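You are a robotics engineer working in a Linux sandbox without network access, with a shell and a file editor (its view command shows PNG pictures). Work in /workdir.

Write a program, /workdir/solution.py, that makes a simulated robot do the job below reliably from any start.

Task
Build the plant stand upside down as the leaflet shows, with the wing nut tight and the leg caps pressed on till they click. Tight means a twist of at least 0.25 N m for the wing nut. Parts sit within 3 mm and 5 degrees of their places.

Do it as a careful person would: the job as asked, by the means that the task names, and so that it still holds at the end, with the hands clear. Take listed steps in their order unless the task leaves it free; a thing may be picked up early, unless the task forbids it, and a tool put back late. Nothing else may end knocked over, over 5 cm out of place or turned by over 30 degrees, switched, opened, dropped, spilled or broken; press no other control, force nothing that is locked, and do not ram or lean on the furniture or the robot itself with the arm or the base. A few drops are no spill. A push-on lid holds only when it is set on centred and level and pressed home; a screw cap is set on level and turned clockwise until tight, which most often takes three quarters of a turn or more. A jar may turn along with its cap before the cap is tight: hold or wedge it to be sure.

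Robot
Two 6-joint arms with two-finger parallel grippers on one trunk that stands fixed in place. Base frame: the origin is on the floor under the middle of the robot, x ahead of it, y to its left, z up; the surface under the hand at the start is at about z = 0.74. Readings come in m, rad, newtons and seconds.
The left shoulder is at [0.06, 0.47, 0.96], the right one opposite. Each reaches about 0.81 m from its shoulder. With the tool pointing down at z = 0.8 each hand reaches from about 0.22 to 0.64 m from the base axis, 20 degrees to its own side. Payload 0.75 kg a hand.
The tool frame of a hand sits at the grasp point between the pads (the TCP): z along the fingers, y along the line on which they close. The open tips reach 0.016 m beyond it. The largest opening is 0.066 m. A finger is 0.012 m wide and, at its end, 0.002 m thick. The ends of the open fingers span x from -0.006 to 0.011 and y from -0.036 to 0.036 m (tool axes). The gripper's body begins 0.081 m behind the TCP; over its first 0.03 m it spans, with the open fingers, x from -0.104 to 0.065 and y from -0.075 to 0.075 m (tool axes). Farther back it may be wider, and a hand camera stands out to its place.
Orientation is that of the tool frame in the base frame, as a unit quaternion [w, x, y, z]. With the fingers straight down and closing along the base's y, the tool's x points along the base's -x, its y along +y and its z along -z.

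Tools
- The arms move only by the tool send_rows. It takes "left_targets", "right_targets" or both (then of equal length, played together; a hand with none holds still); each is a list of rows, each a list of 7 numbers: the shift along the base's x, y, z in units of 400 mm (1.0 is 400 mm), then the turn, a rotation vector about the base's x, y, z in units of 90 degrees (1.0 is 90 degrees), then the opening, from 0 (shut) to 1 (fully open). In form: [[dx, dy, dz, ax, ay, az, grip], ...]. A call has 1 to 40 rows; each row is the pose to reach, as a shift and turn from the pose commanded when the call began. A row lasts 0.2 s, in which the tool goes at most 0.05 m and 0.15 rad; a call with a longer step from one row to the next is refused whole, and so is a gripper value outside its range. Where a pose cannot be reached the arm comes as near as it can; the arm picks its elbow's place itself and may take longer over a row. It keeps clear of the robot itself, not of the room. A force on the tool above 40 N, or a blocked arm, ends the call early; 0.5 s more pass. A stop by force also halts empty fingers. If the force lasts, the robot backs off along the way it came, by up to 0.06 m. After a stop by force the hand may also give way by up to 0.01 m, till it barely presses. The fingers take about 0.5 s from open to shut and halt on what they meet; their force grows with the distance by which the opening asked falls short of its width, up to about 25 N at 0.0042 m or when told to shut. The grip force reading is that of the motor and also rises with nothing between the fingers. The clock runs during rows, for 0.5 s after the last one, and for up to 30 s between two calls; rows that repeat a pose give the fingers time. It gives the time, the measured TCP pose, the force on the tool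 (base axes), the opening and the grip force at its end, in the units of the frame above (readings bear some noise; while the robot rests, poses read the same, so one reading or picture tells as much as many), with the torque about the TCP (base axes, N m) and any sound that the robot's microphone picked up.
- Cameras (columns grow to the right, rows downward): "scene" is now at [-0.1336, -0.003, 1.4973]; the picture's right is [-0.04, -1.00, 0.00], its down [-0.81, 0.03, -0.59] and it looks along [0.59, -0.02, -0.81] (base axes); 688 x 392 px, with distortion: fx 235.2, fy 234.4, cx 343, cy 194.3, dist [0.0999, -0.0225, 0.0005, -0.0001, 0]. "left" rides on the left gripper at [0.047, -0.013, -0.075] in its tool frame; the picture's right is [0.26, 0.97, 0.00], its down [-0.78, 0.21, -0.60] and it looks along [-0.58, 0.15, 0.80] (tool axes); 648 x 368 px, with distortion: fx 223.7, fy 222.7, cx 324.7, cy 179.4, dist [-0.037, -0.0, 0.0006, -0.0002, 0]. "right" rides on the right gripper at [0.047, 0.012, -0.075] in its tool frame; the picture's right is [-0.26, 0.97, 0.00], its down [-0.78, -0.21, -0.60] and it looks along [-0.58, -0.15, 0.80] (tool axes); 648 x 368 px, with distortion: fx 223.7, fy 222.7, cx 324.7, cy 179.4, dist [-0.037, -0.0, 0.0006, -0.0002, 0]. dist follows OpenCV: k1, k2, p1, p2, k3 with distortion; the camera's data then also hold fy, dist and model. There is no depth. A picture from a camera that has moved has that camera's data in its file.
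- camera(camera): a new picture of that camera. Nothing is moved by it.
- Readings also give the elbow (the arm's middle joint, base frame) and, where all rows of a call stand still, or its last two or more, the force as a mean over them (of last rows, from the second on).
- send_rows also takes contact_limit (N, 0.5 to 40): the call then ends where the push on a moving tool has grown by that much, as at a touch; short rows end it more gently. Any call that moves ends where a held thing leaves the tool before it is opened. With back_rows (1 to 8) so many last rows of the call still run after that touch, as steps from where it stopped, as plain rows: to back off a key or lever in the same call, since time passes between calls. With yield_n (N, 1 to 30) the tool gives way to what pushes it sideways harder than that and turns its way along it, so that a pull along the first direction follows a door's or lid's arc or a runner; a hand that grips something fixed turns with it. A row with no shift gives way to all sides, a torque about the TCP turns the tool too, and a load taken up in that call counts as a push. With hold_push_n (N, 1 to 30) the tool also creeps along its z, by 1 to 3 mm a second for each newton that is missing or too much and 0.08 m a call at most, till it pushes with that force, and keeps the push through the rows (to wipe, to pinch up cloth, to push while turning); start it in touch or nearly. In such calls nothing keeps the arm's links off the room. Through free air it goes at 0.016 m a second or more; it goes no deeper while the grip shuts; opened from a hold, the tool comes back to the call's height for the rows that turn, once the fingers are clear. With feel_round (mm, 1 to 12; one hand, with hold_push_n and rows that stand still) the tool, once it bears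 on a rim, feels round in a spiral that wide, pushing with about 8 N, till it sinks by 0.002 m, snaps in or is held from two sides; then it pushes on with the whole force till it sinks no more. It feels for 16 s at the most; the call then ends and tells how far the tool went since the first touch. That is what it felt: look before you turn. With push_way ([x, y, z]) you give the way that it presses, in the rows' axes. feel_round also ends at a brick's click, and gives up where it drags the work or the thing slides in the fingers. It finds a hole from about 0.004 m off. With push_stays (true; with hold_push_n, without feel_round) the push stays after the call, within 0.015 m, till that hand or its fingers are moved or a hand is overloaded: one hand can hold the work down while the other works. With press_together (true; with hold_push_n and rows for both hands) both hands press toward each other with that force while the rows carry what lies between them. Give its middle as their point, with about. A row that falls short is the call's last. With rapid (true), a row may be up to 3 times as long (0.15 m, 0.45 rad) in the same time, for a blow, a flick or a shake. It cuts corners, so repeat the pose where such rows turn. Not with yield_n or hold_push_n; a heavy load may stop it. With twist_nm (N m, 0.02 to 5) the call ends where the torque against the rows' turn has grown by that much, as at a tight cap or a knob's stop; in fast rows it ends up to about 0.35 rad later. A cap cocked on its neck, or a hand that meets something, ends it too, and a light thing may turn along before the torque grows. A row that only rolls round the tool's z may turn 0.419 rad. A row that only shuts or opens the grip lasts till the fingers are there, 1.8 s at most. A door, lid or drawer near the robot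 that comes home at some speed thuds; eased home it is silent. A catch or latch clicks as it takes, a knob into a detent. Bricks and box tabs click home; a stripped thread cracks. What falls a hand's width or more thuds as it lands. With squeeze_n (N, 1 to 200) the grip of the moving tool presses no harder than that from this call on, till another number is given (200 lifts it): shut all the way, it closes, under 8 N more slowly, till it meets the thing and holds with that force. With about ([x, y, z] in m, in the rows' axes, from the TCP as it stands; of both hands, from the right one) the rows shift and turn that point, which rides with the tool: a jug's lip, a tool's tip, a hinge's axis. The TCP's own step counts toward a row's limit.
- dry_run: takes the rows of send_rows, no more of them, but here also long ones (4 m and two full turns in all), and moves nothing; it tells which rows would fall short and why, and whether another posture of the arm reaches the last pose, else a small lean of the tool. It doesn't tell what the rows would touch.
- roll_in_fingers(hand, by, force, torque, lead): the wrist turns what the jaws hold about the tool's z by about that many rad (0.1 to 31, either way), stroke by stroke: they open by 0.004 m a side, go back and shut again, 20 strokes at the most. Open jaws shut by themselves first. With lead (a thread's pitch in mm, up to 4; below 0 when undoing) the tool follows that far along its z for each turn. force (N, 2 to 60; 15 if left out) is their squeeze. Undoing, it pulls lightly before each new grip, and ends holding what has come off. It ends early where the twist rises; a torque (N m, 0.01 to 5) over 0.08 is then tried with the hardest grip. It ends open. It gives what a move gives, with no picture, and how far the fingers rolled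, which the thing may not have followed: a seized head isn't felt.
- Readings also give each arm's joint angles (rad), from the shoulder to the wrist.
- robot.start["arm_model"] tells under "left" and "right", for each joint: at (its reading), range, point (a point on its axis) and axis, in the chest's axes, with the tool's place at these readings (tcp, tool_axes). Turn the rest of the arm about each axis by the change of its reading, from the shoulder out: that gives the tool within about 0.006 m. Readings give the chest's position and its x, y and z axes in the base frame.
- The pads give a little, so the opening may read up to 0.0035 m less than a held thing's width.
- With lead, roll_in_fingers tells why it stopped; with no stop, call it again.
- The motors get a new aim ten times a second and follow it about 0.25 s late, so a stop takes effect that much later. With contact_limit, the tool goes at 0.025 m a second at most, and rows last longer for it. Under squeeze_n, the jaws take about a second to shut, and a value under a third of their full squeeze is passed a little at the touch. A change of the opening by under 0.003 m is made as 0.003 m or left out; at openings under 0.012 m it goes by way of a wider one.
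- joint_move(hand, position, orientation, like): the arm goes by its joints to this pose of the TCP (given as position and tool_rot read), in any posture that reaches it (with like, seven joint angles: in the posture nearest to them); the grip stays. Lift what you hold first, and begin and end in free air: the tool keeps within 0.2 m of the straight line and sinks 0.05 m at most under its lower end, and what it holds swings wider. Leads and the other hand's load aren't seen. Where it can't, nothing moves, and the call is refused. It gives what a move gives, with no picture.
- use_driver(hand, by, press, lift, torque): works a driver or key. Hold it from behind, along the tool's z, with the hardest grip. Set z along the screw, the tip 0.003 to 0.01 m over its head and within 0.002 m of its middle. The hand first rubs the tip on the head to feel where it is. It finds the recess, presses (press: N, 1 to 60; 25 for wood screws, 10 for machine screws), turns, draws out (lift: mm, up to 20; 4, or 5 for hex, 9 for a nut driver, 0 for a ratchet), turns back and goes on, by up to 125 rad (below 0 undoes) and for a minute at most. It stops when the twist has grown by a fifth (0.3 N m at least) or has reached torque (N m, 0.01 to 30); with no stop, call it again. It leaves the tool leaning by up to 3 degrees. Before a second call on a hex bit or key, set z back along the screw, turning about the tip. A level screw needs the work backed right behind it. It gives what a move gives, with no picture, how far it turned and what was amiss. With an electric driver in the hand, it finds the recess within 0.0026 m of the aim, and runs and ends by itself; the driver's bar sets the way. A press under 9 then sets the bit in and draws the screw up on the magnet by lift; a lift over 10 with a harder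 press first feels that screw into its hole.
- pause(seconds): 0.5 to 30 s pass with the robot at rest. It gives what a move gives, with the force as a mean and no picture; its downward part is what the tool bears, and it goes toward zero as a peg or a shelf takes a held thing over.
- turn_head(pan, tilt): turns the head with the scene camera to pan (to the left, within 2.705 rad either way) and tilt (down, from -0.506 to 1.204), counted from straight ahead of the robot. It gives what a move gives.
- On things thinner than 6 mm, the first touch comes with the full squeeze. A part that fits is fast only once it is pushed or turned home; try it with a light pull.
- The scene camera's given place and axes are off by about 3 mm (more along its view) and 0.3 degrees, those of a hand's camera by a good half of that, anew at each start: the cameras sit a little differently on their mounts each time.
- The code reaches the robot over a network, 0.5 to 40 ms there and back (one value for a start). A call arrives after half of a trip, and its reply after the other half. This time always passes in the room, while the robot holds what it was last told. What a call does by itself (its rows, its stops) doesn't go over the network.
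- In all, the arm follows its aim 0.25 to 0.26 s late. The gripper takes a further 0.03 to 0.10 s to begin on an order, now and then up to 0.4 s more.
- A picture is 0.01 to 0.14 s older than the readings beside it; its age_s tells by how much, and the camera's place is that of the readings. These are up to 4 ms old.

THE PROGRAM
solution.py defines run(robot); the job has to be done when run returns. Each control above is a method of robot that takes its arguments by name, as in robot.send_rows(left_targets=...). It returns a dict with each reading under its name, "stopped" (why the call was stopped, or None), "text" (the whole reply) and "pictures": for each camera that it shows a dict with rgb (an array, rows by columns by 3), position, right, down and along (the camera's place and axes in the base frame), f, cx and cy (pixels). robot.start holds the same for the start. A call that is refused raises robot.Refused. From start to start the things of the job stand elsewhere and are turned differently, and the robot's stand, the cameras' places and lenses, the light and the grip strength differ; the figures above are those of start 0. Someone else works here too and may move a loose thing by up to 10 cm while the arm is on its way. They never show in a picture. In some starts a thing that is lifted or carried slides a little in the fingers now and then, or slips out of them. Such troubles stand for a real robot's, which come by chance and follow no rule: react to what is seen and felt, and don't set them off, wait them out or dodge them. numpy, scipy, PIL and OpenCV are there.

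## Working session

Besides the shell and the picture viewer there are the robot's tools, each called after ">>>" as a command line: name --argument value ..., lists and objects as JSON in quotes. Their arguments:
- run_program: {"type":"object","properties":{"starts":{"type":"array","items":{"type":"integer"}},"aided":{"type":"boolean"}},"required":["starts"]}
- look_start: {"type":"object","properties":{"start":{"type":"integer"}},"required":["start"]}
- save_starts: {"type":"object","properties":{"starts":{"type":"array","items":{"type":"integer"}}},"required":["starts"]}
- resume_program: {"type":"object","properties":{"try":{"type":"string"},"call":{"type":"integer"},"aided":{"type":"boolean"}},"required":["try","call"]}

Start 0 reads:
time: 0.0
left_position: [0.3523, 0.038, 1.0226]
left_tool_rot: [-0.004, 0.001, 1.0, 0.006]
left_ft_force: [0.0, -0.5, 0.3]
left_wrist_torque: [-0.01, 0.04, -0.02]
left_opening: 0.0659
left_grasp_force: 0.1
left_joint angles: [0.976, 0.661, 0.0, 0.702, 0.0, 1.796, 0.974]
left_elbow: [0.1899, 0.279, 1.1601]
right_position: [0.4229, -0.4106, 0.9948]
right_tool_rot: [-0.005, -0.001, 1.0, -0.001]
right_ft_force: [0.4, -0.2, -0.5]
right_wrist_torque: [0.0, 0.03, -0.01]
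right_opening: 0.0659
right_grasp_force: 0.1
right_joint angles: [0.162, 0.056, 0.0, 1.723, 0.0, 1.375, 0.159]
right_elbow: [0.1351, -0.4581, 1.2558]
chest position: [-0.0002, -0.0001, 0.96]
chest axes: [[1.0, 0.0, 0.0], [0.0, 1.0, 0.0], [0.0, 0.0, 1.0]]
head pan, tilt: [-0.04, 0.937]
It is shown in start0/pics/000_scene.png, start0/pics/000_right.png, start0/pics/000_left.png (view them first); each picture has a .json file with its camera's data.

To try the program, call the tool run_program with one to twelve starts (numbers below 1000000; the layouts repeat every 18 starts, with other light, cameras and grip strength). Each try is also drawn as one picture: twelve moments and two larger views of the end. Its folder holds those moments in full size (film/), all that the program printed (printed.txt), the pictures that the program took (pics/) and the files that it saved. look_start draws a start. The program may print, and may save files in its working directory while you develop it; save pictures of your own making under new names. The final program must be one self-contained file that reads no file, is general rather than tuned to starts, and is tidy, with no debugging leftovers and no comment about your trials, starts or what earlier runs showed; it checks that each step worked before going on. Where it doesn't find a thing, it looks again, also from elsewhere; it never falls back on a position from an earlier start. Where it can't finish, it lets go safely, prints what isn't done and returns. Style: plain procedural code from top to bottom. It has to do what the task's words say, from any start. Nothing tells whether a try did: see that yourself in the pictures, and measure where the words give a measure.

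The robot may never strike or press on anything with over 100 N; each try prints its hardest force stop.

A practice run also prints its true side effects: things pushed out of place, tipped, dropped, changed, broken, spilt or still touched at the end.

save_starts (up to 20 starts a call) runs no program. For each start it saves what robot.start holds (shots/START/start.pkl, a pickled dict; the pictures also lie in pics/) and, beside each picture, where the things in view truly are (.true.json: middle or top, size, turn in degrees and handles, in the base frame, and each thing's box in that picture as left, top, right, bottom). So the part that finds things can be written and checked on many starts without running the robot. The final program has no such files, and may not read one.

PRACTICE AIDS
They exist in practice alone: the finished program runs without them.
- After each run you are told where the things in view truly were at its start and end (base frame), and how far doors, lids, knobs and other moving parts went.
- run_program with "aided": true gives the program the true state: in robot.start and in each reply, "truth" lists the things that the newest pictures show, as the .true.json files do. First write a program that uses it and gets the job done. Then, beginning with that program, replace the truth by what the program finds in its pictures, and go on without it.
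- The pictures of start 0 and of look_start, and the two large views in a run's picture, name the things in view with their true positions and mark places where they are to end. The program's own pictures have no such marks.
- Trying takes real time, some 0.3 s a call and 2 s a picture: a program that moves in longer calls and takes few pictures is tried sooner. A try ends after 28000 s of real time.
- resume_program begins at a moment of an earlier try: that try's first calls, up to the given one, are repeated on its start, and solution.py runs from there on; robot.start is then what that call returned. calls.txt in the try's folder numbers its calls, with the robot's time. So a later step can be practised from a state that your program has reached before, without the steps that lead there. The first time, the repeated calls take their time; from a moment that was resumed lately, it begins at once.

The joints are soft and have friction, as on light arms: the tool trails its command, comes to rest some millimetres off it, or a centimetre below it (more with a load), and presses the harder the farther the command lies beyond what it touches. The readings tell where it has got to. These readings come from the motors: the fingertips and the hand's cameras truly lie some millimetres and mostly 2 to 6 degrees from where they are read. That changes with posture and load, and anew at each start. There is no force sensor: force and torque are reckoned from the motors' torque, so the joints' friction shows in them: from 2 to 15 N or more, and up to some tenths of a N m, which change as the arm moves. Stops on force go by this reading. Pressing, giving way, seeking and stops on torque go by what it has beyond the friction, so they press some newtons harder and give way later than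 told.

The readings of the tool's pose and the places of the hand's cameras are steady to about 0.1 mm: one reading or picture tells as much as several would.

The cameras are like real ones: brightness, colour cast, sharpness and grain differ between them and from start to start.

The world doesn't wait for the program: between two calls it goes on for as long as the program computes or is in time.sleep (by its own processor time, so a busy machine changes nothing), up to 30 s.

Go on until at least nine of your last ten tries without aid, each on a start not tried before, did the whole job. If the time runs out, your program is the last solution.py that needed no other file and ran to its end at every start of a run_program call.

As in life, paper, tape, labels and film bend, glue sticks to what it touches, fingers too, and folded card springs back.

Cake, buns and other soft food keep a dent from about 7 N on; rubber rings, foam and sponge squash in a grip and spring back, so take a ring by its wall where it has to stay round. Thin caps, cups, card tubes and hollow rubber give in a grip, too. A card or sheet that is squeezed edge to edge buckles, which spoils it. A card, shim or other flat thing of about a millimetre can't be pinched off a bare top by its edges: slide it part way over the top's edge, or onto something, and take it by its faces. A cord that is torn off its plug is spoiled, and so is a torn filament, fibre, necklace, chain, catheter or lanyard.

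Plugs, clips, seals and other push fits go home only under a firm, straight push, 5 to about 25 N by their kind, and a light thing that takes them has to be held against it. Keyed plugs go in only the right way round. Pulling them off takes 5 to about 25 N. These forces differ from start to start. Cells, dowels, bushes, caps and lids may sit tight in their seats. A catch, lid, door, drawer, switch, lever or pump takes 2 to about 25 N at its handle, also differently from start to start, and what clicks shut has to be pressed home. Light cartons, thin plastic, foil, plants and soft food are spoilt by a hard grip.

```bash
cd /workdir; ls -laR . | head -50; cat start0/pics/*.json; nproc; free -g; python3 -V
```

```text
.:
total 16
drwxr-xr-x  4 agent agent 4096 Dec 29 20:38 .
drwxr-xr-x 22 root  root  4096 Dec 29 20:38 ..
drwxr-xr-x  2 agent agent 4096 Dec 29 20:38 pics
drwxr-xr-x  3 agent agent 4096 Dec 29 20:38 start0

./pics:
total 8
drwxr-xr-x 2 agent agent 4096 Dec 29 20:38 .
drwxr-xr-x 4 agent agent 4096 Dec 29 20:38 ..

./start0:
total 12
drwxr-xr-x 3 agent agent 4096 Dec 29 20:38 .
drwxr-xr-x 4 agent agent 4096 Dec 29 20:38 ..
drwxr-xr-x 2 agent agent 4096 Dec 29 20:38 pics

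./start0/pics:
total 924
drwxr-xr-x 2 agent agent   4096 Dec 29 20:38 .
drwxr-xr-x 3 agent agent   4096 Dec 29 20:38 ..
-rw-r--r-- 1 agent agent    272 Jan  1  1970 000_left.json
-rw-r--r-- 1 agent agent 329046 Jan  1  1970 000_left.png
-rw-r--r-- 1 agent agent    273 Jan  1  1970 000_right.json
-rw-r--r-- 1 agent agent 262304 Jan  1  1970 000_right.png
-rw-r--r-- 1 agent agent    277 Jan  1  1970 000_scene.json
-rw-r--r-- 1 agent agent 324773 Jan  1  1970 000_scene.png
{"position": [0.3067, 0.0233, 1.0988], "right": [-0.255, 0.9668, 0.0147], "down": [0.7798, 0.1967, 0.5943], "along": [0.5717, 0.163, -0.8042], "f": 223.7, "cx": 324.7, "cy": 179.4, "fy": 222.7, "dist": [-0.037, -0.0, 0.0006, -0.0002, 0], "model": "radial", "age_s": 0.034}{"position": [0.3769, -0.3987, 1.071], "right": [0.254, 0.9672, -0.0028], "down": [0.781, -0.2034, 0.5905], "along": [0.5706, -0.1522, -0.8071], "f": 223.7, "cx": 324.7, "cy": 179.4, "fy": 222.7, "dist": [-0.037, -0.0, 0.0006, -0.0002, 0], "model": "radial", "age_s": 0.03}{"position": [-0.1336, -0.003, 1.4973], "right": [-0.0405, -0.9992, 0.0], "down": [-0.805, 0.0326, -0.5923], "along": [0.5918, -0.024, -0.8057], "f": 235.2, "cx": 343.0, "cy": 194.3, "fy": 234.4, "dist": [0.0999, -0.0225, 0.0005, -0.0001, 0], "model": "radial", "age_s": 0.048}2
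               total        used        free      shared  buff/cache   available
Mem:               3           0           3           0           0           3
Swap:              0           0           0
Python 3.13.15
```

View /workdir/start0/pics/000_scene.png

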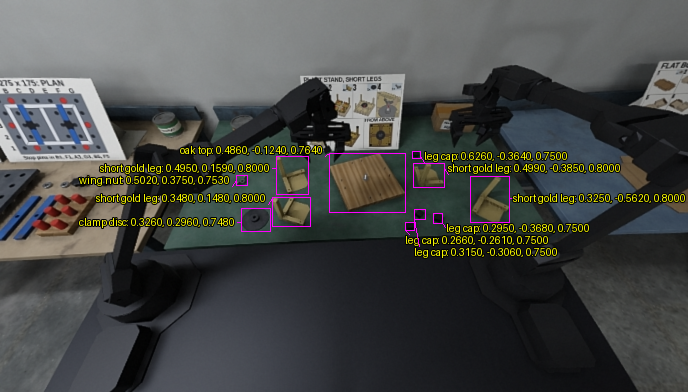

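View /workdir/start0/pics/000_right.png

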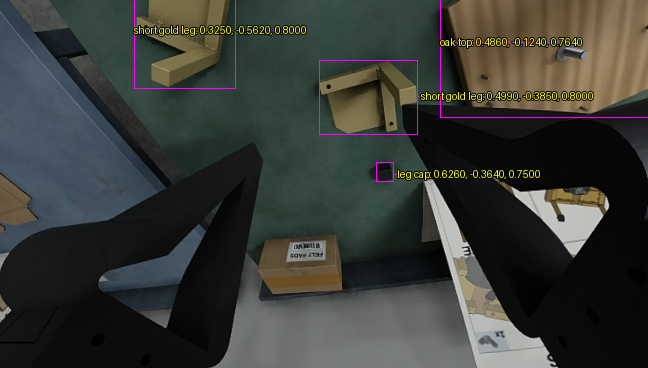

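View /workdir/start0/pics/000_left.png

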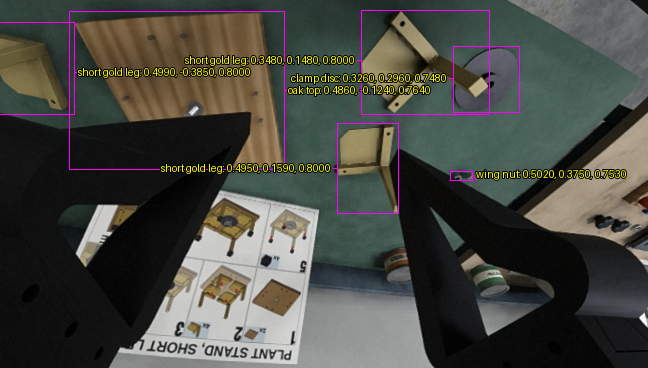

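>>> save_starts --starts '[0,1,2,3,4,5,6,7,8,9,10,11,12,13,14,15,16,17]'

```text
shots/0: start.pkl, pics/000_scene.true.json, pics/000_right.true.json, pics/000_left.true.json
shots/1: start.pkl, pics/000_scene.true.json, pics/000_right.true.json, pics/000_left.true.json
shots/2: start.pkl, pics/000_scene.true.json, pics/000_right.true.json, pics/000_left.true.json
shots/3: start.pkl, pics/000_scene.true.json, pics/000_right.true.json, pics/000_left.true.json
shots/4: start.pkl, pics/000_scene.true.json, pics/000_right.true.json, pics/000_left.true.json
shots/5: start.pkl, pics/000_scene.true.json, pics/000_right.true.json, pics/000_left.true.json
shots/6: start.pkl, pics/000_scene.true.json, pics/000_right.true.json, pics/000_left.true.json
shots/7: start.pkl, pics/000_scene.true.json, pics/000_right.true.json, pics/000_left.true.json
shots/8: start.pkl, pics/000_scene.true.json, pics/000_right.true.json, pics/000_left.true.json
shots/9: start.pkl, pics/000_scene.true.json, pics/000_right.true.json, pics/000_left.true.json
shots/10: start.pkl, pics/000_scene.true.json, pics/000_right.true.json, pics/000_left.true.json
shots/11: start.pkl, pics/000_scene.true.json, pics/000_right.true.json, pics/000_left.true.json
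shots/12: start.pkl, pics/000_scene.true.json, pics/000_right.true.json, pics/000_left.true.json
shots/13: start.pkl, pics/000_scene.true.json, pics/000_right.true.json, pics/000_left.true.json
shots/14: start.pkl, pics/000_scene.true.json, pics/000_right.true.json, pics/000_left.true.json
shots/15: start.pkl, pics/000_scene.true.json, pics/000_right.true.json, pics/000_left.true.json
shots/16: start.pkl, pics/000_scene.true.json, pics/000_right.true.json, pics/000_left.true.json
shots/17: start.pkl, pics/000_scene.true.json, pics/000_right.true.json, pics/000_left.true.json
```

```bash
cd /workdir; ls -R shots/0; cat shots/0/pics/000_scene.true.json; python3 -c "
import pickle,pprint
d=pickle.load(open('shots/0/start.pkl','rb'))
for k,v in d.items():
    if k=='pictures':
        for c,p in v.items():
            print(c,{a:(b if a!='rgb' else b.shape) for a,b in p.items()})
    else: print(k,':',v)
"; pip list 2>/dev/null; which gcc g++ cc clang
```

```text
shots/0:
pics
start.pkl

shots/0/pics:
000_left.json
000_left.png
000_left.true.json
000_right.json
000_right.png
000_right.true.json
000_scene.json
000_scene.png
000_scene.true.json
{"time_s": 0.0, "things": [{"name": "oak top", "centre": [0.486, -0.124, 0.764], "size": [0.236, 0.236, 0.048], "yaw": 17.0, "tilt": 0, "foot_top_z": [0.74, 0.788], "box": [329, 153, 405, 212]}, {"name": "short gold leg", "centre": [0.348, 0.148, 0.8], "size": [0.096, 0.096, 0.12], "yaw": -111.0, "tilt": 0, "foot_top_z": [0.74, 0.86], "box": [272, 197, 310, 226]}, {"name": "short gold leg", "centre": [0.325, -0.562, 0.8], "size": [0.096, 0.096, 0.12], "yaw": 140.0, "tilt": 0, "foot_top_z": [0.74, 0.86], "box": [470, 176, 509, 222]}, {"name": "short gold leg", "centre": [0.499, -0.385, 0.8], "size": [0.096, 0.096, 0.12], "yaw": -90.0,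 "tilt": 0, "foot_top_z": [0.74, 0.86], "box": [413, 163, 444, 187]}, {"name": "short gold leg", "centre": [0.495, 0.159, 0.8], "size": [0.096, 0.096, 0.12], "yaw": -159.0, "tilt": 0, "foot_top_z": [0.74, 0.86], "box": [276, 156, 308, 194]}, {"name": "clamp disc", "centre": [0.326, 0.296, 0.748], "size": [0.096, 0.096, 0.016], "yaw": 9.0, "tilt": 0, "foot_top_z": [0.74, 0.756], "box": [241, 208, 270, 231]}, {"name": "leg cap", "centre": [0.295, -0.368, 0.75], "size": [0.023, 0.023, 0.021], "yaw": -114.0, "tilt": 0, "foot_top_z": [0.74, 0.761], "box": [433, 213, 442, 223]}, {"name": "leg cap", "centre": [0.266, -0.261, 0.75], "size": [0.023, 0.023, 0.021], "yaw": -3.0, "tilt": 0, "foot_top_z": [0.74, 0.761], "box": [405, 222, 414, 230]}, {"name": "leg cap", "centre": [0.315, -0.306, 0.75], "size": [0.023, 0.023, 0.021], "yaw": 44.0, "tilt": 0, "foot_top_z": [0.74, 0.761], "box": [414, 209, 425, 219]}, {"name": "leg cap", "centre": [0.626, -0.364, 0.75], "size": [0.023, 0.023, 0.021], "yaw": 89.0, "tilt": 0, "foot_top_z": [0.74, 0.761], "box": [412, 151, 420, 158]}, {"name": "wing nut", "centre": [0.502, 0.375, 0.753], "size": [0.051, 0.021, 0.025], "yaw": -33.0, "tilt": 0, "foot_top_z": [0.74, 0.765], "box": [236, 175, 247, 185]}]}stopped : None
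text : time: 0.0
left_position: [0.3523, 0.038, 1.0226]
left_tool_rot: [-0.004, 0.001, 1.0, 0.006]
left_ft_force: [0.0, -0.5, 0.3]
left_wrist_torque: [-0.01, 0.04, -0.02]
left_opening: 0.0659
left_grasp_force: 0.1
left_joint angles: [0.976, 0.661, 0.0, 0.702, 0.0, 1.796, 0.974]
left_elbow: [0.1899, 0.279, 1.1601]
right_position: [0.4229, -0.4106, 0.9948]
right_tool_rot: [-0.005, -0.001, 1.0, -0.001]
right_ft_force: [0.4, -0.2, -0.5]
right_wrist_torque: [0.0, 0.03, -0.01]
right_opening: 0.0659
right_grasp_force: 0.1
right_joint angles: [0.162, 0.056, 0.0, 1.723, 0.0, 1.375, 0.159]
right_elbow: [0.1351, -0.4581, 1.2558]
chest position: [-0.0002, -0.0001, 0.96]
chest axes: [[1.0, 0.0, 0.0], [0.0, 1.0, 0.0], [0.0, 0.0, 1.0]]
head pan, tilt: [-0.04, 0.937]
time : 0.0
left_position : [0.3523, 0.038, 1.0226]
left_tool_rot : [-0.004, 0.001, 1.0, 0.006]
left_ft_force : [0.0, -0.5, 0.3]
left_wrist_torque : [-0.01, 0.04, -0.02]
left_opening : 0.0659
left_grasp_force : 0.1
left_joint angles : [0.976, 0.661, 0.0, 0.702, 0.0, 1.796, 0.974]
left_elbow : [0.1899, 0.279, 1.1601]
right_position : [0.4229, -0.4106, 0.9948]
right_tool_rot : [-0.005, -0.001, 1.0, -0.001]
right_ft_force : [0.4, -0.2, -0.5]
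right_wrist_torque : [0.0, 0.03, -0.01]
right_opening : 0.0659
right_grasp_force : 0.1
right_joint angles : [0.162, 0.056, 0.0, 1.723, 0.0, 1.375, 0.159]
right_elbow : [0.1351, -0.4581, 1.2558]
chest position : [-0.0002, -0.0001, 0.96]
chest axes : [[1.0, 0.0, 0.0], [0.0, 1.0, 0.0], [0.0, 0.0, 1.0]]
head pan, tilt : [-0.04, 0.937]
scene {'position': array([-0.1336, -0.003 ,  1.4973]), 'right': array([-0.0405, -0.9992,  0.    ]), 'down': array([-0.805 ,  0.0326, -0.5923]), 'along': array([ 0.5918, -0.024 , -0.8057]), 'f': 235.2, 'cx': 343.0, 'cy': 194.3, 'fy': 234.4, 'dist': array([ 0.0999, -0.0225,  0.0005, -0.0001,  0.    ]), 'model': 'radial', 'age_s': 0.048, 'rgb': (392, 688, 3)}
right {'position': array([ 0.3769, -0.3987,  1.071 ]), 'right': array([ 0.254 ,  0.9672, -0.0028]), 'down': array([ 0.781 , -0.2034,  0.5905]), 'along': array([ 0.5706, -0.1522, -0.8071]), 'f': 223.7, 'cx': 324.7, 'cy': 179.4, 'fy': 222.7, 'dist': array([-0.037 , -0.    ,  0.0006, -0.0002,  0.    ]), 'model': 'radial', 'age_s': 0.03, 'rgb': (368, 648, 3)}
left {'position': array([0.3067, 0.0233, 1.0988]), 'right': array([-0.255 ,  0.9668,  0.0147]), 'down': array([0.7798, 0.1967, 0.5943]), 'along': array([ 0.5717,  0.163 , -0.8042]), 'f': 223.7, 'cx': 324.7, 'cy': 179.4, 'fy': 222.7, 'dist': array([-0.037 , -0.    ,  0.0006, -0.0002,  0.    ]), 'model': 'radial', 'age_s': 0.034, 'rgb': (368, 648, 3)}
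arm_model : {'left': {'at': [0.97581, 0.66078, 0.0, 0.7011, 0.00087, 1.79542, 0.97389], 'range': [[-3.05433, 3.05433], [-1.81514, 1.22173], [0.0, 0.0], [0.03491, 3.10669], [-3.05433, 3.05433], [-1.8326, 2.19911], [-3.05433, 3.05433]], 'point': [[0.06, 0.47, -0.048], [0.06, 0.47, 0.0], [0.06, 0.47, 0.0], [0.1896, 0.2786, 0.2003], [0.2992, 0.1166, 0.2418], [0.3541, 0.0356, 0.2625], [0.3531, 0.0369, 0.1578]], 'axis': [[0.0, 0.0, -1.0], [0.8281, 0.5606, 0.0], [0.0, 0.0, 0.0], [0.8281, 0.5606, 0.0], [-0.5484, 0.8101, -0.2074], [0.8282, 0.5604, -0.0008], [0.0095, -0.0126, 0.9999]], 'slides': [False, False, False, False, False, False, False], 'tcp': [0.3522, 0.0381, 0.0628], 'tool_axes': [[-1.0, 0.0012, 0.0087], [0.0013, 0.9999, 0.0126], [-0.0087, 0.0126, -0.9999]]}, 'right': {'at': [0.16214, 0.05568, 0.0, 1.72177, 0.00017, 1.37532, 0.15935], 'range': [[-3.05433, 3.05433], [-1.81514, 1.22173], [0.0, 0.0], [0.03491, 3.10669], [-3.05433, 3.05433], [-1.8326, 2.19911], [-3.05433, 3.05433]], 'point': [[0.06, -0.47, -0.0481], [0.06, -0.47, 0.0], [0.06, -0.47, 0.0], [0.1352, -0.4577, 0.2962], [0.3283, -0.4261, 0.2552], [0.4249, -0.4103, 0.2346], [0.4238, -0.4105, 0.1299]], 'axis': [[0.0, 0.0, 1.0], [-0.1614, 0.9869, 0.0], [0.0, 0.0, 0.0], [-0.1614, 0.9869, 0.0], [0.9659, 0.158, -0.2052], [-0.1614, 0.9869, 0.0001], [-0.011, -0.0017, -0.9999]], 'slides': [False, False, False, False, False, False, False], 'tcp': [0.4228, -0.4106, 0.0349], 'tool_axes': [[-0.9999, -0.002, 0.0102], [-0.002, 1.0, -0.0017], [-0.0102, -0.0017, -0.9999]]}}which: no gcc in (/usr/local/sbin:/usr/local/bin:/usr/sbin:/usr/bin:/sbin:/bin)
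which: no g++ in (/usr/local/sbin:/usr/local/bin:/usr/sbin:/usr/bin:/sbin:/bin)
which: no cc in (/usr/local/sbin:/usr/local/bin:/usr/sbin:/usr/bin:/sbin:/bin)
which: no clang in (/usr/local/sbin:/usr/local/bin:/usr/sbin:/usr/bin:/sbin:/bin)
```

```bash
cd /workdir; python3 -c "
import json,pickle
for s in range(18):
    d=pickle.load(open(f'shots/{s}/start.pkl','rb'))
    print('---',s,d['left_position'],d['right_position'],d['head pan, tilt'],d['chest position'],d['pictures']['scene']['position'],d['pictures']['scene']['f'],d['pictures']['left']['f'],d['pictures']['right']['f'])
    for t in json.load(open(f'shots/{s}/pics/000_scene.true.json'))['things']:
        print('  ',t['name'],t['centre'],t['size'],t['yaw'],t['tilt'],t['foot_top_z'])
"; python3 -c "
import numpy,scipy,cv2,PIL;print(numpy.__version__,scipy.__version__,cv2.__version__,PIL.__version__)"; python3 -c "import matplotlib"; python3 -c "import numba"; python3 -c "import torch";python3 -c "import sklearn"
```

```text
--- 0 [0.3523, 0.038, 1.0226] [0.4229, -0.4106, 0.9948] [-0.04, 0.937] [-0.0002, -0.0001, 0.96] [-0.1336 -0.003   1.4973] 235.2 223.7 223.7
   oak top [0.486, -0.124, 0.764] [0.236, 0.236, 0.048] 17.0 0 [0.74, 0.788]
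   short gold leg [0.348, 0.148, 0.8] [0.096, 0.096, 0.12] -111.0 0 [0.74, 0.86]
   short gold leg [0.325, -0.562, 0.8] [0.096, 0.096, 0.12] 140.0 0 [0.74, 0.86]
   short gold leg [0.499, -0.385, 0.8] [0.096, 0.096, 0.12] -90.0 0 [0.74, 0.86]
   short gold leg [0.495, 0.159, 0.8] [0.096, 0.096, 0.12] -159.0 0 [0.74, 0.86]
   clamp disc [0.326, 0.296, 0.748] [0.096, 0.096, 0.016] 9.0 0 [0.74, 0.756]
   leg cap [0.295, -0.368, 0.75] [0.023, 0.023, 0.021] -114.0 0 [0.74, 0.761]
   leg cap [0.266, -0.261, 0.75] [0.023, 0.023, 0.021] -3.0 0 [0.74, 0.761]
   leg cap [0.315, -0.306, 0.75] [0.023, 0.023, 0.021] 44.0 0 [0.74, 0.761]
   leg cap [0.626, -0.364, 0.75] [0.023, 0.023, 0.021] 89.0 0 [0.74, 0.761]
   wing nut [0.502, 0.375, 0.753] [0.051, 0.021, 0.025] -33.0 0 [0.74, 0.765]
--- 1 [0.403, 0.5821, 0.9387] [0.3751, -0.3776, 1.0419] [-0.115, 0.785] [-0.0001, -0.0, 0.9599] [-0.1262 -0.0093  1.5091] 249.2 223.7 223.7
   oak top [0.465, -0.134, 0.764] [0.236, 0.236, 0.048] 177.0 0 [0.74, 0.788]
   short gold leg [0.388, 0.083, 0.8] [0.096, 0.096, 0.12] -83.0 0 [0.74, 0.86]
   short gold leg [0.398, -0.399, 0.8] [0.096, 0.096, 0.12] -109.0 0 [0.74, 0.86]
   short gold leg [0.479, -0.608, 0.8] [0.096, 0.096, 0.12] -116.0 0 [0.74, 0.86]
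   short gold leg [0.588, 0.099, 0.8] [0.096, 0.096, 0.12] -42.0 0 [0.74, 0.86]
   clamp disc [0.53, 0.287, 0.748] [0.096, 0.096, 0.016] 69.0 0 [0.74, 0.756]
   leg cap [0.38, -0.495, 0.75] [0.023, 0.023, 0.021] -80.0 0 [0.74, 0.761]
   leg cap [0.54, -0.321, 0.75] [0.023, 0.023, 0.021] -76.0 0 [0.74, 0.761]
   leg cap [0.337, -0.554, 0.75] [0.023, 0.023, 0.021] -172.0 0 [0.74, 0.761]
   leg cap [0.549, -0.405, 0.75] [0.023, 0.023, 0.021] -96.0 0 [0.74, 0.761]
   wing nut [0.375, 0.218, 0.753] [0.051, 0.021, 0.025] 81.0 0 [0.74, 0.765]
   stop pin [0.42, 0.84, 0.77] [0.024, 0.024, 0.048] -90.0 0 [0.746, 0.794]
   stop pin [0.37, 0.84, 0.77] [0.024, 0.024, 0.048] -90.0 0 [0.746, 0.794]
   stop pin [0.47, 0.84, 0.77] [0.024, 0.024, 0.048] -90.0 0 [0.746, 0.794]
   pin holder [0.42, 0.865, 0.751] [0.092, 0.144, 0.022] -90.0 0 [0.74, 0.762]
   stop pin [0.42, 0.89, 0.77] [0.024, 0.024, 0.048] -90.0 0 [0.746, 0.794]
--- 2 [0.347, 0.0696, 0.979] [0.3992, -0.2689, 1.0294] [-0.045, 0.752] [-0.0002, -0.0002, 0.9599] [-0.1243 -0.0038  1.5117] 254.6 223.7 223.7
   oak top [0.533, -0.041, 0.764] [0.236, 0.236, 0.048] -87.0 0 [0.74, 0.788]
   short gold leg [0.468, 0.184, 0.8] [0.096, 0.096, 0.12] -40.0 0 [0.74, 0.86]
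   short gold leg [0.6, -0.415, 0.8] [0.096, 0.096, 0.12] -84.0 0 [0.74, 0.86]
   short gold leg [0.494, -0.232, 0.8] [0.096, 0.096, 0.12] -86.0 0 [0.74, 0.86]
   short gold leg [0.659, 0.263, 0.8] [0.096, 0.096, 0.12] 30.0 0 [0.74, 0.86]
   clamp disc [0.471, 0.399, 0.748] [0.096, 0.096, 0.016] -49.0 0 [0.74, 0.756]
   leg cap [0.531, -0.554, 0.75] [0.023, 0.023, 0.021] 26.0 0 [0.74, 0.761]
   leg cap [0.408, -0.386, 0.75] [0.023, 0.023, 0.021] -124.0 0 [0.74, 0.761]
   leg cap [0.375, -0.237, 0.75] [0.023, 0.023, 0.021] -146.0 0 [0.74, 0.761]
   leg cap [0.594, -0.201, 0.75] [0.023, 0.023, 0.021] 165.0 0 [0.74, 0.761]
   wing nut [0.642, 0.449, 0.753] [0.051, 0.021, 0.025] 118.0 0 [0.74, 0.765]
--- 3 [0.2866, 0.0446, 1.0574] [0.3457, -0.2352, 1.0449] [0.009, 0.963] [0.0, -0.0002, 0.9601] [-1.3510e-01  7.0000e-04  1.4954e+00] 276.8 223.7 223.7
   oak top [0.479, -0.057, 0.764] [0.236, 0.236, 0.048] -9.0 0 [0.74, 0.788]
   short gold leg [0.395, 0.19, 0.8] [0.096, 0.096, 0.12] -162.0 0 [0.74, 0.86]
   short gold leg [0.411, -0.323, 0.8] [0.096, 0.096, 0.12] 91.0 0 [0.74, 0.86]
   short gold leg [0.612, -0.35, 0.8] [0.096, 0.096, 0.12] 96.0 0 [0.74, 0.86]
   short gold leg [0.544, 0.24, 0.8] [0.096, 0.096, 0.12] -74.0 0 [0.74, 0.86]
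   clamp disc [0.365, 0.326, 0.748] [0.096, 0.096, 0.016] -5.0 0 [0.74, 0.756]
   leg cap [0.552, -0.472, 0.75] [0.023, 0.023, 0.021] -105.0 0 [0.74, 0.761]
   leg cap [0.567, -0.241, 0.75] [0.023, 0.023, 0.021] -141.0 0 [0.74, 0.761]
   leg cap [0.39, -0.445, 0.75] [0.023, 0.023, 0.021] 80.0 0 [0.74, 0.761]
   leg cap [0.439, -0.404, 0.75] [0.023, 0.023, 0.021] -156.0 0 [0.74, 0.761]
   wing nut [0.717, 0.327, 0.753] [0.051, 0.021, 0.025] -14.0 0 [0.74, 0.765]
--- 4 [0.3539, 0.0109, 0.9539] [0.3163, -0.2742, 1.0799] [-0.244, 0.805] [0.0001, -0.0, 0.9599] [-0.1289 -0.0194  1.5075] 313.6 223.7 223.7
   oak top [0.472, -0.12, 0.764] [0.236, 0.236, 0.048] -176.0 0 [0.74, 0.788]
   short gold leg [0.452, 0.123, 0.8] [0.096, 0.096, 0.12] 69.0 0 [0.74, 0.86]
   short gold leg [0.379, -0.534, 0.8] [0.096, 0.096, 0.12] -146.0 0 [0.74, 0.86]
   short gold leg [0.459, -0.352, 0.8] [0.096, 0.096, 0.12] 9.0 0 [0.74, 0.86]
   short gold leg [0.606, 0.108, 0.8] [0.096, 0.096, 0.12] -51.0 0 [0.74, 0.86]
   clamp disc [0.446, 0.305, 0.748] [0.096, 0.096, 0.016] 112.0 0 [0.74, 0.756]
   leg cap [0.561, -0.356, 0.75] [0.023, 0.023, 0.021] -160.0 0 [0.74, 0.761]
   leg cap [0.314, -0.207, 0.75] [0.023, 0.023, 0.021] -95.0 0 [0.74, 0.761]
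   leg cap [0.545, -0.469, 0.75] [0.023, 0.023, 0.021] -144.0 0 [0.74, 0.761]
   leg cap [0.315, -0.061, 0.75] [0.023, 0.023, 0.021] -174.0 0 [0.74, 0.761]
   wing nut [0.601, 0.28, 0.753] [0.051, 0.021, 0.025] -119.0 0 [0.74, 0.765]
--- 5 [0.3319, 0.1247, 1.0418] [0.3187, -0.1551, 1.0451] [0.305, 0.96] [0.0002, -0.0002, 0.96] [-0.1383  0.0217  1.4956] 298.9 223.7 223.7
   oak top [0.41, 0.075, 0.764] [0.236, 0.236, 0.048] -90.0 0 [0.74, 0.788]
   short gold leg [0.34, 0.26, 0.8] [0.096, 0.096, 0.12] -87.0 0 [0.74, 0.86]
   short gold leg [0.335, -0.165, 0.8] [0.096, 0.096, 0.12] -16.0 0 [0.74, 0.86]
   short gold leg [0.491, -0.155, 0.8] [0.096, 0.096, 0.12] 92.0 0 [0.74, 0.86]
   short gold leg [0.515, 0.294, 0.8] [0.096, 0.096, 0.12] 113.0 0 [0.74, 0.86]
   clamp disc [0.365, 0.561, 0.748] [0.096, 0.096, 0.016] -106.0 0 [0.74, 0.756]
   leg cap [0.558, -0.327, 0.75] [0.023, 0.023, 0.021] 116.0 0 [0.74, 0.761]
   leg cap [0.37, -0.303, 0.75] [0.023, 0.023, 0.021] 82.0 0 [0.74, 0.761]
   leg cap [0.33, -0.259, 0.75] [0.023, 0.023, 0.021] -170.0 0 [0.74, 0.761]
   leg cap [0.315, -0.394, 0.75] [0.023, 0.023, 0.021] 27.0 0 [0.74, 0.761]
   wing nut [0.247, 0.464, 0.753] [0.051, 0.021, 0.025] -98.0 0 [0.74, 0.765]
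   leaflet [0.703, 0.037, 0.873] [0.42, 0.193, 0.265] -91.0 0 [0.74, 1.005]
--- 6 [0.3304, 0.1287, 1.0461] [0.3648, -0.2049, 1.0284] [0.225, 1.086] [0.0002, -0.0, 0.96] [-0.1445  0.0144  1.4871] 288.4 223.7 223.7
   oak top [0.39, 0.008, 0.764] [0.236, 0.236, 0.048] -90.0 0 [0.74, 0.788]
   short gold leg [0.28, 0.255, 0.8] [0.096, 0.096, 0.12] -73.0 0 [0.74, 0.86]
   short gold leg [0.468, -0.33, 0.8] [0.096, 0.096, 0.12] -94.0 0 [0.74, 0.86]
   short gold leg [0.31, -0.211, 0.8] [0.096, 0.096, 0.12] 86.0 0 [0.74, 0.86]
   short gold leg [0.451, 0.251, 0.8] [0.096, 0.096, 0.12] -6.0 0 [0.74, 0.86]
   clamp disc [0.246, 0.493, 0.748] [0.096, 0.096, 0.016] 127.0 0 [0.74, 0.756]
   leg cap [0.267, -0.369, 0.75] [0.023, 0.023, 0.021] 103.0 0 [0.74, 0.761]
   leg cap [0.218, 0.023, 0.75] [0.023, 0.023, 0.021] -28.0 0 [0.74, 0.761]
   leg cap [0.457, -0.192, 0.75] [0.023, 0.023, 0.021] 78.0 0 [0.74, 0.761]
   leg cap [0.403, -0.431, 0.75] [0.023, 0.023, 0.021] -77.0 0 [0.74, 0.761]
   wing nut [0.395, 0.372, 0.753] [0.051, 0.021, 0.025] 44.0 0 [0.74, 0.765]
   leaflet [0.691, -0.081, 0.873] [0.42, 0.193, 0.265] -92.0 0 [0.74, 1.005]
--- 7 [0.3341, 0.1183, 1.0241] [0.3155, -0.7264, 0.9903] [-0.068, 0.778] [0.0, 0.0, 0.96] [-0.1255 -0.0055  1.5096] 226.5 223.7 223.7
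   oak top [0.449, 0.046, 0.764] [0.236, 0.236, 0.048] -35.0 0 [0.74, 0.788]
   short gold leg [0.322, 0.329, 0.8] [0.096, 0.096, 0.12] -180.0 0 [0.74, 0.86]
   short gold leg [0.437, -0.227, 0.8] [0.096, 0.096, 0.12] 112.0 0 [0.74, 0.86]
   short gold leg [0.595, -0.377, 0.8] [0.096, 0.096, 0.12] -133.0 0 [0.74, 0.86]
   short gold leg [0.589, 0.457, 0.8] [0.096, 0.096, 0.12] 48.0 0 [0.74, 0.86]
   clamp disc [0.368, 0.46, 0.748] [0.096, 0.096, 0.016] 174.0 0 [0.74, 0.756]
   leg cap [0.532, -0.163, 0.75] [0.023, 0.023, 0.021] 40.0 0 [0.74, 0.761]
   leg cap [0.632, -0.171, 0.75] [0.023, 0.023, 0.021] 24.0 0 [0.74, 0.761]
   leg cap [0.289, -0.492, 0.75] [0.023, 0.023, 0.021] -129.0 0 [0.74, 0.761]
   wing nut [0.489, 0.246, 0.753] [0.051, 0.021, 0.025] -7.0 0 [0.74, 0.765]
--- 8 [0.3324, 0.1233, 0.9843] [0.3809, -0.1722, 0.9837] [-0.108, 0.775] [-0.0001, 0.0001, 0.96] [-0.1257 -0.0087  1.5099] 236.7 223.7 223.7
   oak top [0.4, 0.032, 0.764] [0.236, 0.236, 0.048] -86.0 0 [0.74, 0.788]
   short gold leg [0.37, 0.254, 0.8] [0.096, 0.096, 0.12] 33.0 0 [0.74, 0.86]
   short gold leg [0.414, -0.216, 0.8] [0.096, 0.096, 0.12] -101.0 0 [0.74, 0.86]
   short gold leg [0.572, -0.235, 0.8] [0.096, 0.096, 0.12] 123.0 0 [0.74, 0.86]
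   short gold leg [0.528, 0.258, 0.8] [0.096, 0.096, 0.12] -126.0 0 [0.74, 0.86]
   clamp disc [0.377, 0.47, 0.748] [0.096, 0.096, 0.016] -121.0 0 [0.74, 0.756]
   leg cap [0.301, -0.179, 0.75] [0.023, 0.023, 0.021] 169.0 0 [0.74, 0.761]
   leg cap [0.328, -0.321, 0.75] [0.023, 0.023, 0.021] -158.0 0 [0.74, 0.761]
   leg cap [0.423, -0.348, 0.75] [0.023, 0.023, 0.021] 67.0 0 [0.74, 0.761]
   leg cap [0.302, -0.46, 0.75] [0.023, 0.023, 0.021] -63.0 0 [0.74, 0.761]
   wing nut [0.509, 0.378, 0.753] [0.051, 0.021, 0.025] -30.0 0 [0.74, 0.765]
   leaflet [0.758, 0.002, 0.873] [0.42, 0.193, 0.265] -93.0 0 [0.74, 1.005]
--- 9 [0.353, 0.0296, 0.9868] [0.3878, -0.4053, 1.0395] [-0.063, 0.805] [0.0001, -0.0001, 0.96] [-0.1267 -0.0051  1.5074] 251.3 223.7 223.7
   oak top [0.451, -0.098, 0.764] [0.236, 0.236, 0.048] -94.0 0 [0.74, 0.788]
   short gold leg [0.328, 0.13, 0.8] [0.096, 0.096, 0.12] -148.0 0 [0.74, 0.86]
   short gold leg [0.313, -0.325, 0.8] [0.096, 0.096, 0.12] -144.0 0 [0.74, 0.86]
   short gold leg [0.518, -0.378, 0.8] [0.096, 0.096, 0.12] 164.0 0 [0.74, 0.86]
   short gold leg [0.511, 0.128, 0.8] [0.096, 0.096, 0.12] 11.0 0 [0.74, 0.86]
   clamp disc [0.337, 0.39, 0.748] [0.096, 0.096, 0.016] -99.0 0 [0.74, 0.756]
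   leg cap [0.398, -0.435, 0.75] [0.023, 0.023, 0.021] 133.0 0 [0.74, 0.761]
   leg cap [0.46, -0.506, 0.75] [0.023, 0.023, 0.021] 82.0 0 [0.74, 0.761]
   leg cap [0.417, -0.372, 0.75] [0.023, 0.023, 0.021] -78.0 0 [0.74, 0.761]
   leg cap [0.28, -0.485, 0.75] [0.023, 0.023, 0.021] -58.0 0 [0.74, 0.761]
   wing nut [0.516, 0.228, 0.753] [0.051, 0.021, 0.025] 117.0 0 [0.74, 0.765]
   leaflet [0.721, -0.117, 0.873] [0.42, 0.193, 0.265] -93.0 0 [0.74, 1.005]
--- 10 [0.3354, 0.1145, 1.0246] [0.3142, -0.1635, 1.0707] [0.213, 0.808] [0.0001, 0.0001, 0.96] [-0.1286  0.0169  1.5072] 252.3 223.7 223.7
   oak top [0.474, -0.06, 0.764] [0.236, 0.236, 0.048] 77.0 0 [0.74, 0.788]
   short gold leg [0.39, 0.202, 0.8] [0.096, 0.096, 0.12] -91.0 0 [0.74, 0.86]
   short gold leg [0.429, -0.307, 0.8] [0.096, 0.096, 0.12] 20.0 0 [0.74, 0.86]
   short gold leg [0.689, -0.444, 0.8] [0.096, 0.096, 0.12] -111.0 0 [0.74, 0.86]
   short gold leg [0.688, 0.243, 0.8] [0.096, 0.096, 0.12] -127.0 0 [0.74, 0.86]
   clamp disc [0.518, 0.368, 0.748] [0.096, 0.096, 0.016] -136.0 0 [0.74, 0.756]
   leg cap [0.559, -0.284, 0.75] [0.023, 0.023, 0.021] 70.0 0 [0.74, 0.761]
   leg cap [0.503, -0.483, 0.75] [0.023, 0.023, 0.021] 176.0 0 [0.74, 0.761]
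   leg cap [0.619, -0.249, 0.75] [0.023, 0.023, 0.021] 94.0 0 [0.74, 0.761]
   leg cap [0.369, -0.44, 0.75] [0.023, 0.023, 0.021] -63.0 0 [0.74, 0.761]
   wing nut [0.545, 0.256, 0.753] [0.051, 0.021, 0.025] -111.0 0 [0.74, 0.765]
--- 11 [0.3388, 0.104, 0.9932] [0.3665, -0.2013, 1.0087] [-0.037, 0.972] [-0.0, 0.0, 0.9598] [-0.1357 -0.0025  1.4948] 237.3 223.7 223.7
   oak top [0.479, -0.01, 0.764] [0.236, 0.236, 0.048] -91.0 0 [0.74, 0.788]
   short gold leg [0.362, 0.199, 0.8] [0.096, 0.096, 0.12] 156.0 0 [0.74, 0.86]
   short gold leg [0.394, -0.225, 0.8] [0.096, 0.096, 0.12] -24.0 0 [0.74, 0.86]
   short gold leg [0.36, -0.536, 0.8] [0.096, 0.096, 0.12] 121.0 0 [0.74, 0.86]
   short gold leg [0.508, 0.251, 0.8] [0.096, 0.096, 0.12] -171.0 0 [0.74, 0.86]
   clamp disc [0.42, 0.442, 0.748] [0.096, 0.096, 0.016] -140.0 0 [0.74, 0.756]
   leg cap [0.612, -0.435, 0.75] [0.023, 0.023, 0.021] 177.0 0 [0.74, 0.761]
   leg cap [0.644, -0.245, 0.75] [0.023, 0.023, 0.021] 8.0 0 [0.74, 0.761]
   leg cap [0.399, -0.431, 0.75] [0.023, 0.023, 0.021] -63.0 0 [0.74, 0.761]
   leg cap [0.296, -0.398, 0.75] [0.023, 0.023, 0.021] 114.0 0 [0.74, 0.761]
   wing nut [0.627, 0.336, 0.753] [0.051, 0.021, 0.025] -31.0 0 [0.74, 0.765]
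   leaflet [0.75, 0.003, 0.873] [0.42, 0.193, 0.265] -85.0 0 [0.74, 1.005]
--- 12 [0.3708, 0.193, 0.986] [0.3313, -0.1254, 1.0286] [0.269, 0.937] [-0.0002, 0.0, 0.96] [-0.1362  0.0195  1.4973] 244.6 223.7 223.7
   oak top [0.537, 0.084, 0.764] [0.236, 0.236, 0.048] -100.0 0 [0.74, 0.788]
   short gold leg [0.387, 0.396, 0.8] [0.096, 0.096, 0.12] -109.0 0 [0.74, 0.86]
   short gold leg [0.408, -0.192, 0.8] [0.096, 0.096, 0.12] 125.0 0 [0.74, 0.86]
   short gold leg [0.677, -0.224, 0.8] [0.096, 0.096, 0.12] 171.0 0 [0.74, 0.86]
   short gold leg [0.618, 0.3, 0.8] [0.096, 0.096, 0.12] -76.0 0 [0.74, 0.86]
   clamp disc [0.464, 0.568, 0.748] [0.096, 0.096, 0.016] -85.0 0 [0.74, 0.756]
   leg cap [0.476, -0.374, 0.75] [0.023, 0.023, 0.021] 114.0 0 [0.74, 0.761]
   leg cap [0.453, -0.423, 0.75] [0.023, 0.023, 0.021] 95.0 0 [0.74, 0.761]
   leg cap [0.511, -0.247, 0.75] [0.023, 0.023, 0.021] -79.0 0 [0.74, 0.761]
   leg cap [0.511, -0.291, 0.75] [0.023, 0.023, 0.021] -74.0 0 [0.74, 0.761]
   wing nut [0.618, 0.428, 0.753] [0.051, 0.021, 0.025] 71.0 0 [0.74, 0.765]
--- 13 [0.3409, 0.0973, 1.0033] [0.3639, -0.2063, 1.027] [-0.059, 0.803] [0.0001, 0.0001, 0.9601] [-0.1266 -0.0047  1.5077] 254.6 223.7 223.7
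   oak top [0.42, 0.034, 0.764] [0.236, 0.236, 0.048] -99.0 0 [0.74, 0.788]
   short gold leg [0.351, 0.256, 0.8] [0.096, 0.096, 0.12] 3.0 0 [0.74, 0.86]
   short gold leg [0.323, -0.213, 0.8] [0.096, 0.096, 0.12] -148.0 0 [0.74, 0.86]
   short gold leg [0.52, -0.265, 0.8] [0.096, 0.096, 0.12] 1.0 0 [0.74, 0.86]
   short gold leg [0.508, 0.306, 0.8] [0.096, 0.096, 0.12] 2.0 0 [0.74, 0.86]
   clamp disc [0.433, 0.454, 0.748] [0.096, 0.096, 0.016] 172.0 0 [0.74, 0.756]
   leg cap [0.418, -0.284, 0.75] [0.023, 0.023, 0.021] 84.0 0 [0.74, 0.761]
   leg cap [0.441, -0.357, 0.75] [0.023, 0.023, 0.021] 120.0 0 [0.74, 0.761]
   leg cap [0.344, -0.375, 0.75] [0.023, 0.023, 0.021] -123.0 0 [0.74, 0.761]
   leg cap [0.284, -0.436, 0.75] [0.023, 0.023, 0.021] 7.0 0 [0.74, 0.761]
   wing nut [0.656, 0.329, 0.753] [0.051, 0.021, 0.025] 149.0 0 [0.74, 0.765]
--- 14 [0.3519, 0.0377, 1.0236] [0.4128, -0.3252, 1.0122] [-0.159, 0.812] [0.0001, 0.0001, 0.96] [-0.128  -0.0127  1.5069] 227.9 223.7 223.7
   oak top [0.496, -0.085, 0.764] [0.236, 0.236, 0.048] -2.0 0 [0.74, 0.788]
   short gold leg [0.33, 0.131, 0.8] [0.096, 0.096, 0.12] -110.0 0 [0.74, 0.86]
   short gold leg [0.347, -0.418, 0.8] [0.096, 0.096, 0.12] 106.0 0 [0.74, 0.86]
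   short gold leg [0.569, -0.314, 0.8] [0.096, 0.096, 0.12] -20.0 0 [0.74, 0.86]
   short gold leg [0.541, 0.238, 0.8] [0.096, 0.096, 0.12] -171.0 0 [0.74, 0.86]
   clamp disc [0.331, 0.386, 0.748] [0.096, 0.096, 0.016] 58.0 0 [0.74, 0.756]
   leg cap [0.551, -0.43, 0.75] [0.023, 0.023, 0.021] -140.0 0 [0.74, 0.761]
   leg cap [0.322, -0.186, 0.75] [0.023, 0.023, 0.021] -52.0 0 [0.74, 0.761]
   leg cap [0.457, -0.458, 0.75] [0.023, 0.023, 0.021] 22.0 0 [0.74, 0.761]
   leg cap [0.458, -0.357, 0.75] [0.023, 0.023, 0.021] 64.0 0 [0.74, 0.761]
   wing nut [0.332, 0.247, 0.753] [0.051, 0.021, 0.025] 72.0 0 [0.74, 0.765]
--- 15 [0.3406, 0.0951, 1.0005] [0.3445, -0.2373, 1.0595] [0.04, 1.005] [-0.0001, -0.0, 0.9601] [-0.1377  0.0028  1.4924] 286.9 223.7 223.7
   oak top [0.462, 0.034, 0.764] [0.236, 0.236, 0.048] -85.0 0 [0.74, 0.788]
   short gold leg [0.378, 0.299, 0.8] [0.096, 0.096, 0.12] 146.0 0 [0.74, 0.86]
   short gold leg [0.443, -0.236, 0.8] [0.096, 0.096, 0.12] 147.0 0 [0.74, 0.86]
   short gold leg [0.602, -0.216, 0.8] [0.096, 0.096, 0.12] 98.0 0 [0.74, 0.86]
   short gold leg [0.561, 0.241, 0.8] [0.096, 0.096, 0.12] 167.0 0 [0.74, 0.86]
   clamp disc [0.462, 0.5, 0.748] [0.096, 0.096, 0.016] 120.0 0 [0.74, 0.756]
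   leg cap [0.452, -0.394, 0.75] [0.023, 0.023, 0.021] 121.0 0 [0.74, 0.761]
   leg cap [0.331, -0.129, 0.75] [0.023, 0.023, 0.021] -9.0 0 [0.74, 0.761]
   leg cap [0.556, -0.435, 0.75] [0.023, 0.023, 0.021] 70.0 0 [0.74, 0.761]
   leg cap [0.553, -0.131, 0.75] [0.023, 0.023, 0.021] -3.0 0 [0.74, 0.761]
   wing nut [0.626, 0.351, 0.753] [0.051, 0.021, 0.025] -12.0 0 [0.74, 0.765]
--- 16 [0.336, 0.1127, 1.0209] [0.4039, -0.2376, 1.0265] [-0.086, 0.902] [-0.0001, -0.0001, 0.9599] [-0.1318 -0.0064  1.4999] 281.8 223.7 223.7
   oak top [0.381, 0.032, 0.764] [0.236, 0.236, 0.048] -87.0 0 [0.74, 0.788]
   short gold leg [0.596, 0.369, 0.8] [0.096, 0.096, 0.12] -86.0 0 [0.74, 0.86]
   short gold leg [0.559, -0.315, 0.8] [0.096, 0.096, 0.12] 86.0 0 [0.74, 0.86]
   short gold leg [0.554, -0.198, 0.8] [0.096, 0.096, 0.12] 1.0 0 [0.74, 0.86]
   short gold leg [0.444, 0.284, 0.8] [0.096, 0.096, 0.12] -76.0 0 [0.74, 0.86]
   clamp disc [0.396, 0.436, 0.748] [0.096, 0.096, 0.016] 14.0 0 [0.74, 0.756]
   leg cap [0.364, -0.472, 0.75] [0.023, 0.023, 0.021] -112.0 0 [0.74, 0.761]
   leg cap [0.457, -0.348, 0.75] [0.023, 0.023, 0.021] -23.0 0 [0.74, 0.761]
   leg cap [0.266, -0.195, 0.75] [0.023, 0.023, 0.021] 168.0 0 [0.74, 0.761]
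   leg cap [0.599, -0.409, 0.75] [0.023, 0.023, 0.021] -5.0 0 [0.74, 0.761]
   wing nut [0.305, 0.295, 0.753] [0.051, 0.021, 0.025] 48.0 0 [0.74, 0.765]
   leaflet [0.739, 0.077, 0.873] [0.42, 0.193, 0.265] -85.0 0 [0.74, 1.005]
--- 17 [0.3524, -0.0199, 0.9534] [0.3456, -0.3309, 0.9958] [-0.175, 0.77] [0.0002, 0.0002, 0.9599] [-0.1262 -0.0143  1.5103] 237.3 223.7 223.7
   oak top [0.407, -0.125, 0.764] [0.236, 0.236, 0.048] -79.0 0 [0.74, 0.788]
   short gold leg [0.399, 0.099, 0.8] [0.096, 0.096, 0.12] 27.0 0 [0.74, 0.86]
   short gold leg [0.577, -0.495, 0.8] [0.096, 0.096, 0.12] -3.0 0 [0.74, 0.86]
   short gold leg [0.387, -0.551, 0.8] [0.096, 0.096, 0.12] 147.0 0 [0.74, 0.86]
   short gold leg [0.552, 0.126, 0.8] [0.096, 0.096, 0.12] 122.0 0 [0.74, 0.86]
   clamp disc [0.431, 0.308, 0.748] [0.096, 0.096, 0.016] -135.0 0 [0.74, 0.756]
   leg cap [0.257, -0.493, 0.75] [0.023, 0.023, 0.021] 14.0 0 [0.74, 0.761]
   leg cap [0.38, -0.341, 0.75] [0.023, 0.023, 0.021] 153.0 0 [0.74, 0.761]
   leg cap [0.412, -0.398, 0.75] [0.023, 0.023, 0.021] -52.0 0 [0.74, 0.761]
   leg cap [0.591, -0.237, 0.75] [0.023, 0.023, 0.021] -17.0 0 [0.74, 0.761]
   wing nut [0.663, 0.243, 0.753] [0.051, 0.021, 0.025] -9.0 0 [0.74, 0.765]
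2.3.5 1.16.1 4.12.0 12.3.0Traceback (most recent call last):
  File "<string>", line 1, in <module>
    import matplotlib
ModuleNotFoundError: No module named 'matplotlib'
Traceback (most recent call last):
  File "<string>", line 1, in <module>
    import numba
ModuleNotFoundError: No module named 'numba'
Traceback (most recent call last):
  File "<string>", line 1, in <module>
    import torch
ModuleNotFoundError: No module named 'torch'
Traceback (most recent call last):
  File "<string>", line 1, in <module>
    import sklearn
ModuleNotFoundError: No module named 'sklearn'
```

```bash
cd /workdir; mkdir -p v; python3 -c "
import cv2,numpy as np
for k in range(3):
    ims=[cv2.imread(f'shots/{s}/pics/000_scene.png')[40:290,130:560] for s in range(6*k,6*k+6)]
    ims=[cv2.resize(i,None,fx=2,fy=2,interpolation=cv2.INTER_CUBIC) for i in ims]
    cv2.imwrite(f'v/sc{k}.png',np.vstack([np.hstack(ims[i:i+2]) for i in (0,2,4)]))
"
```

```text
(no output)
```

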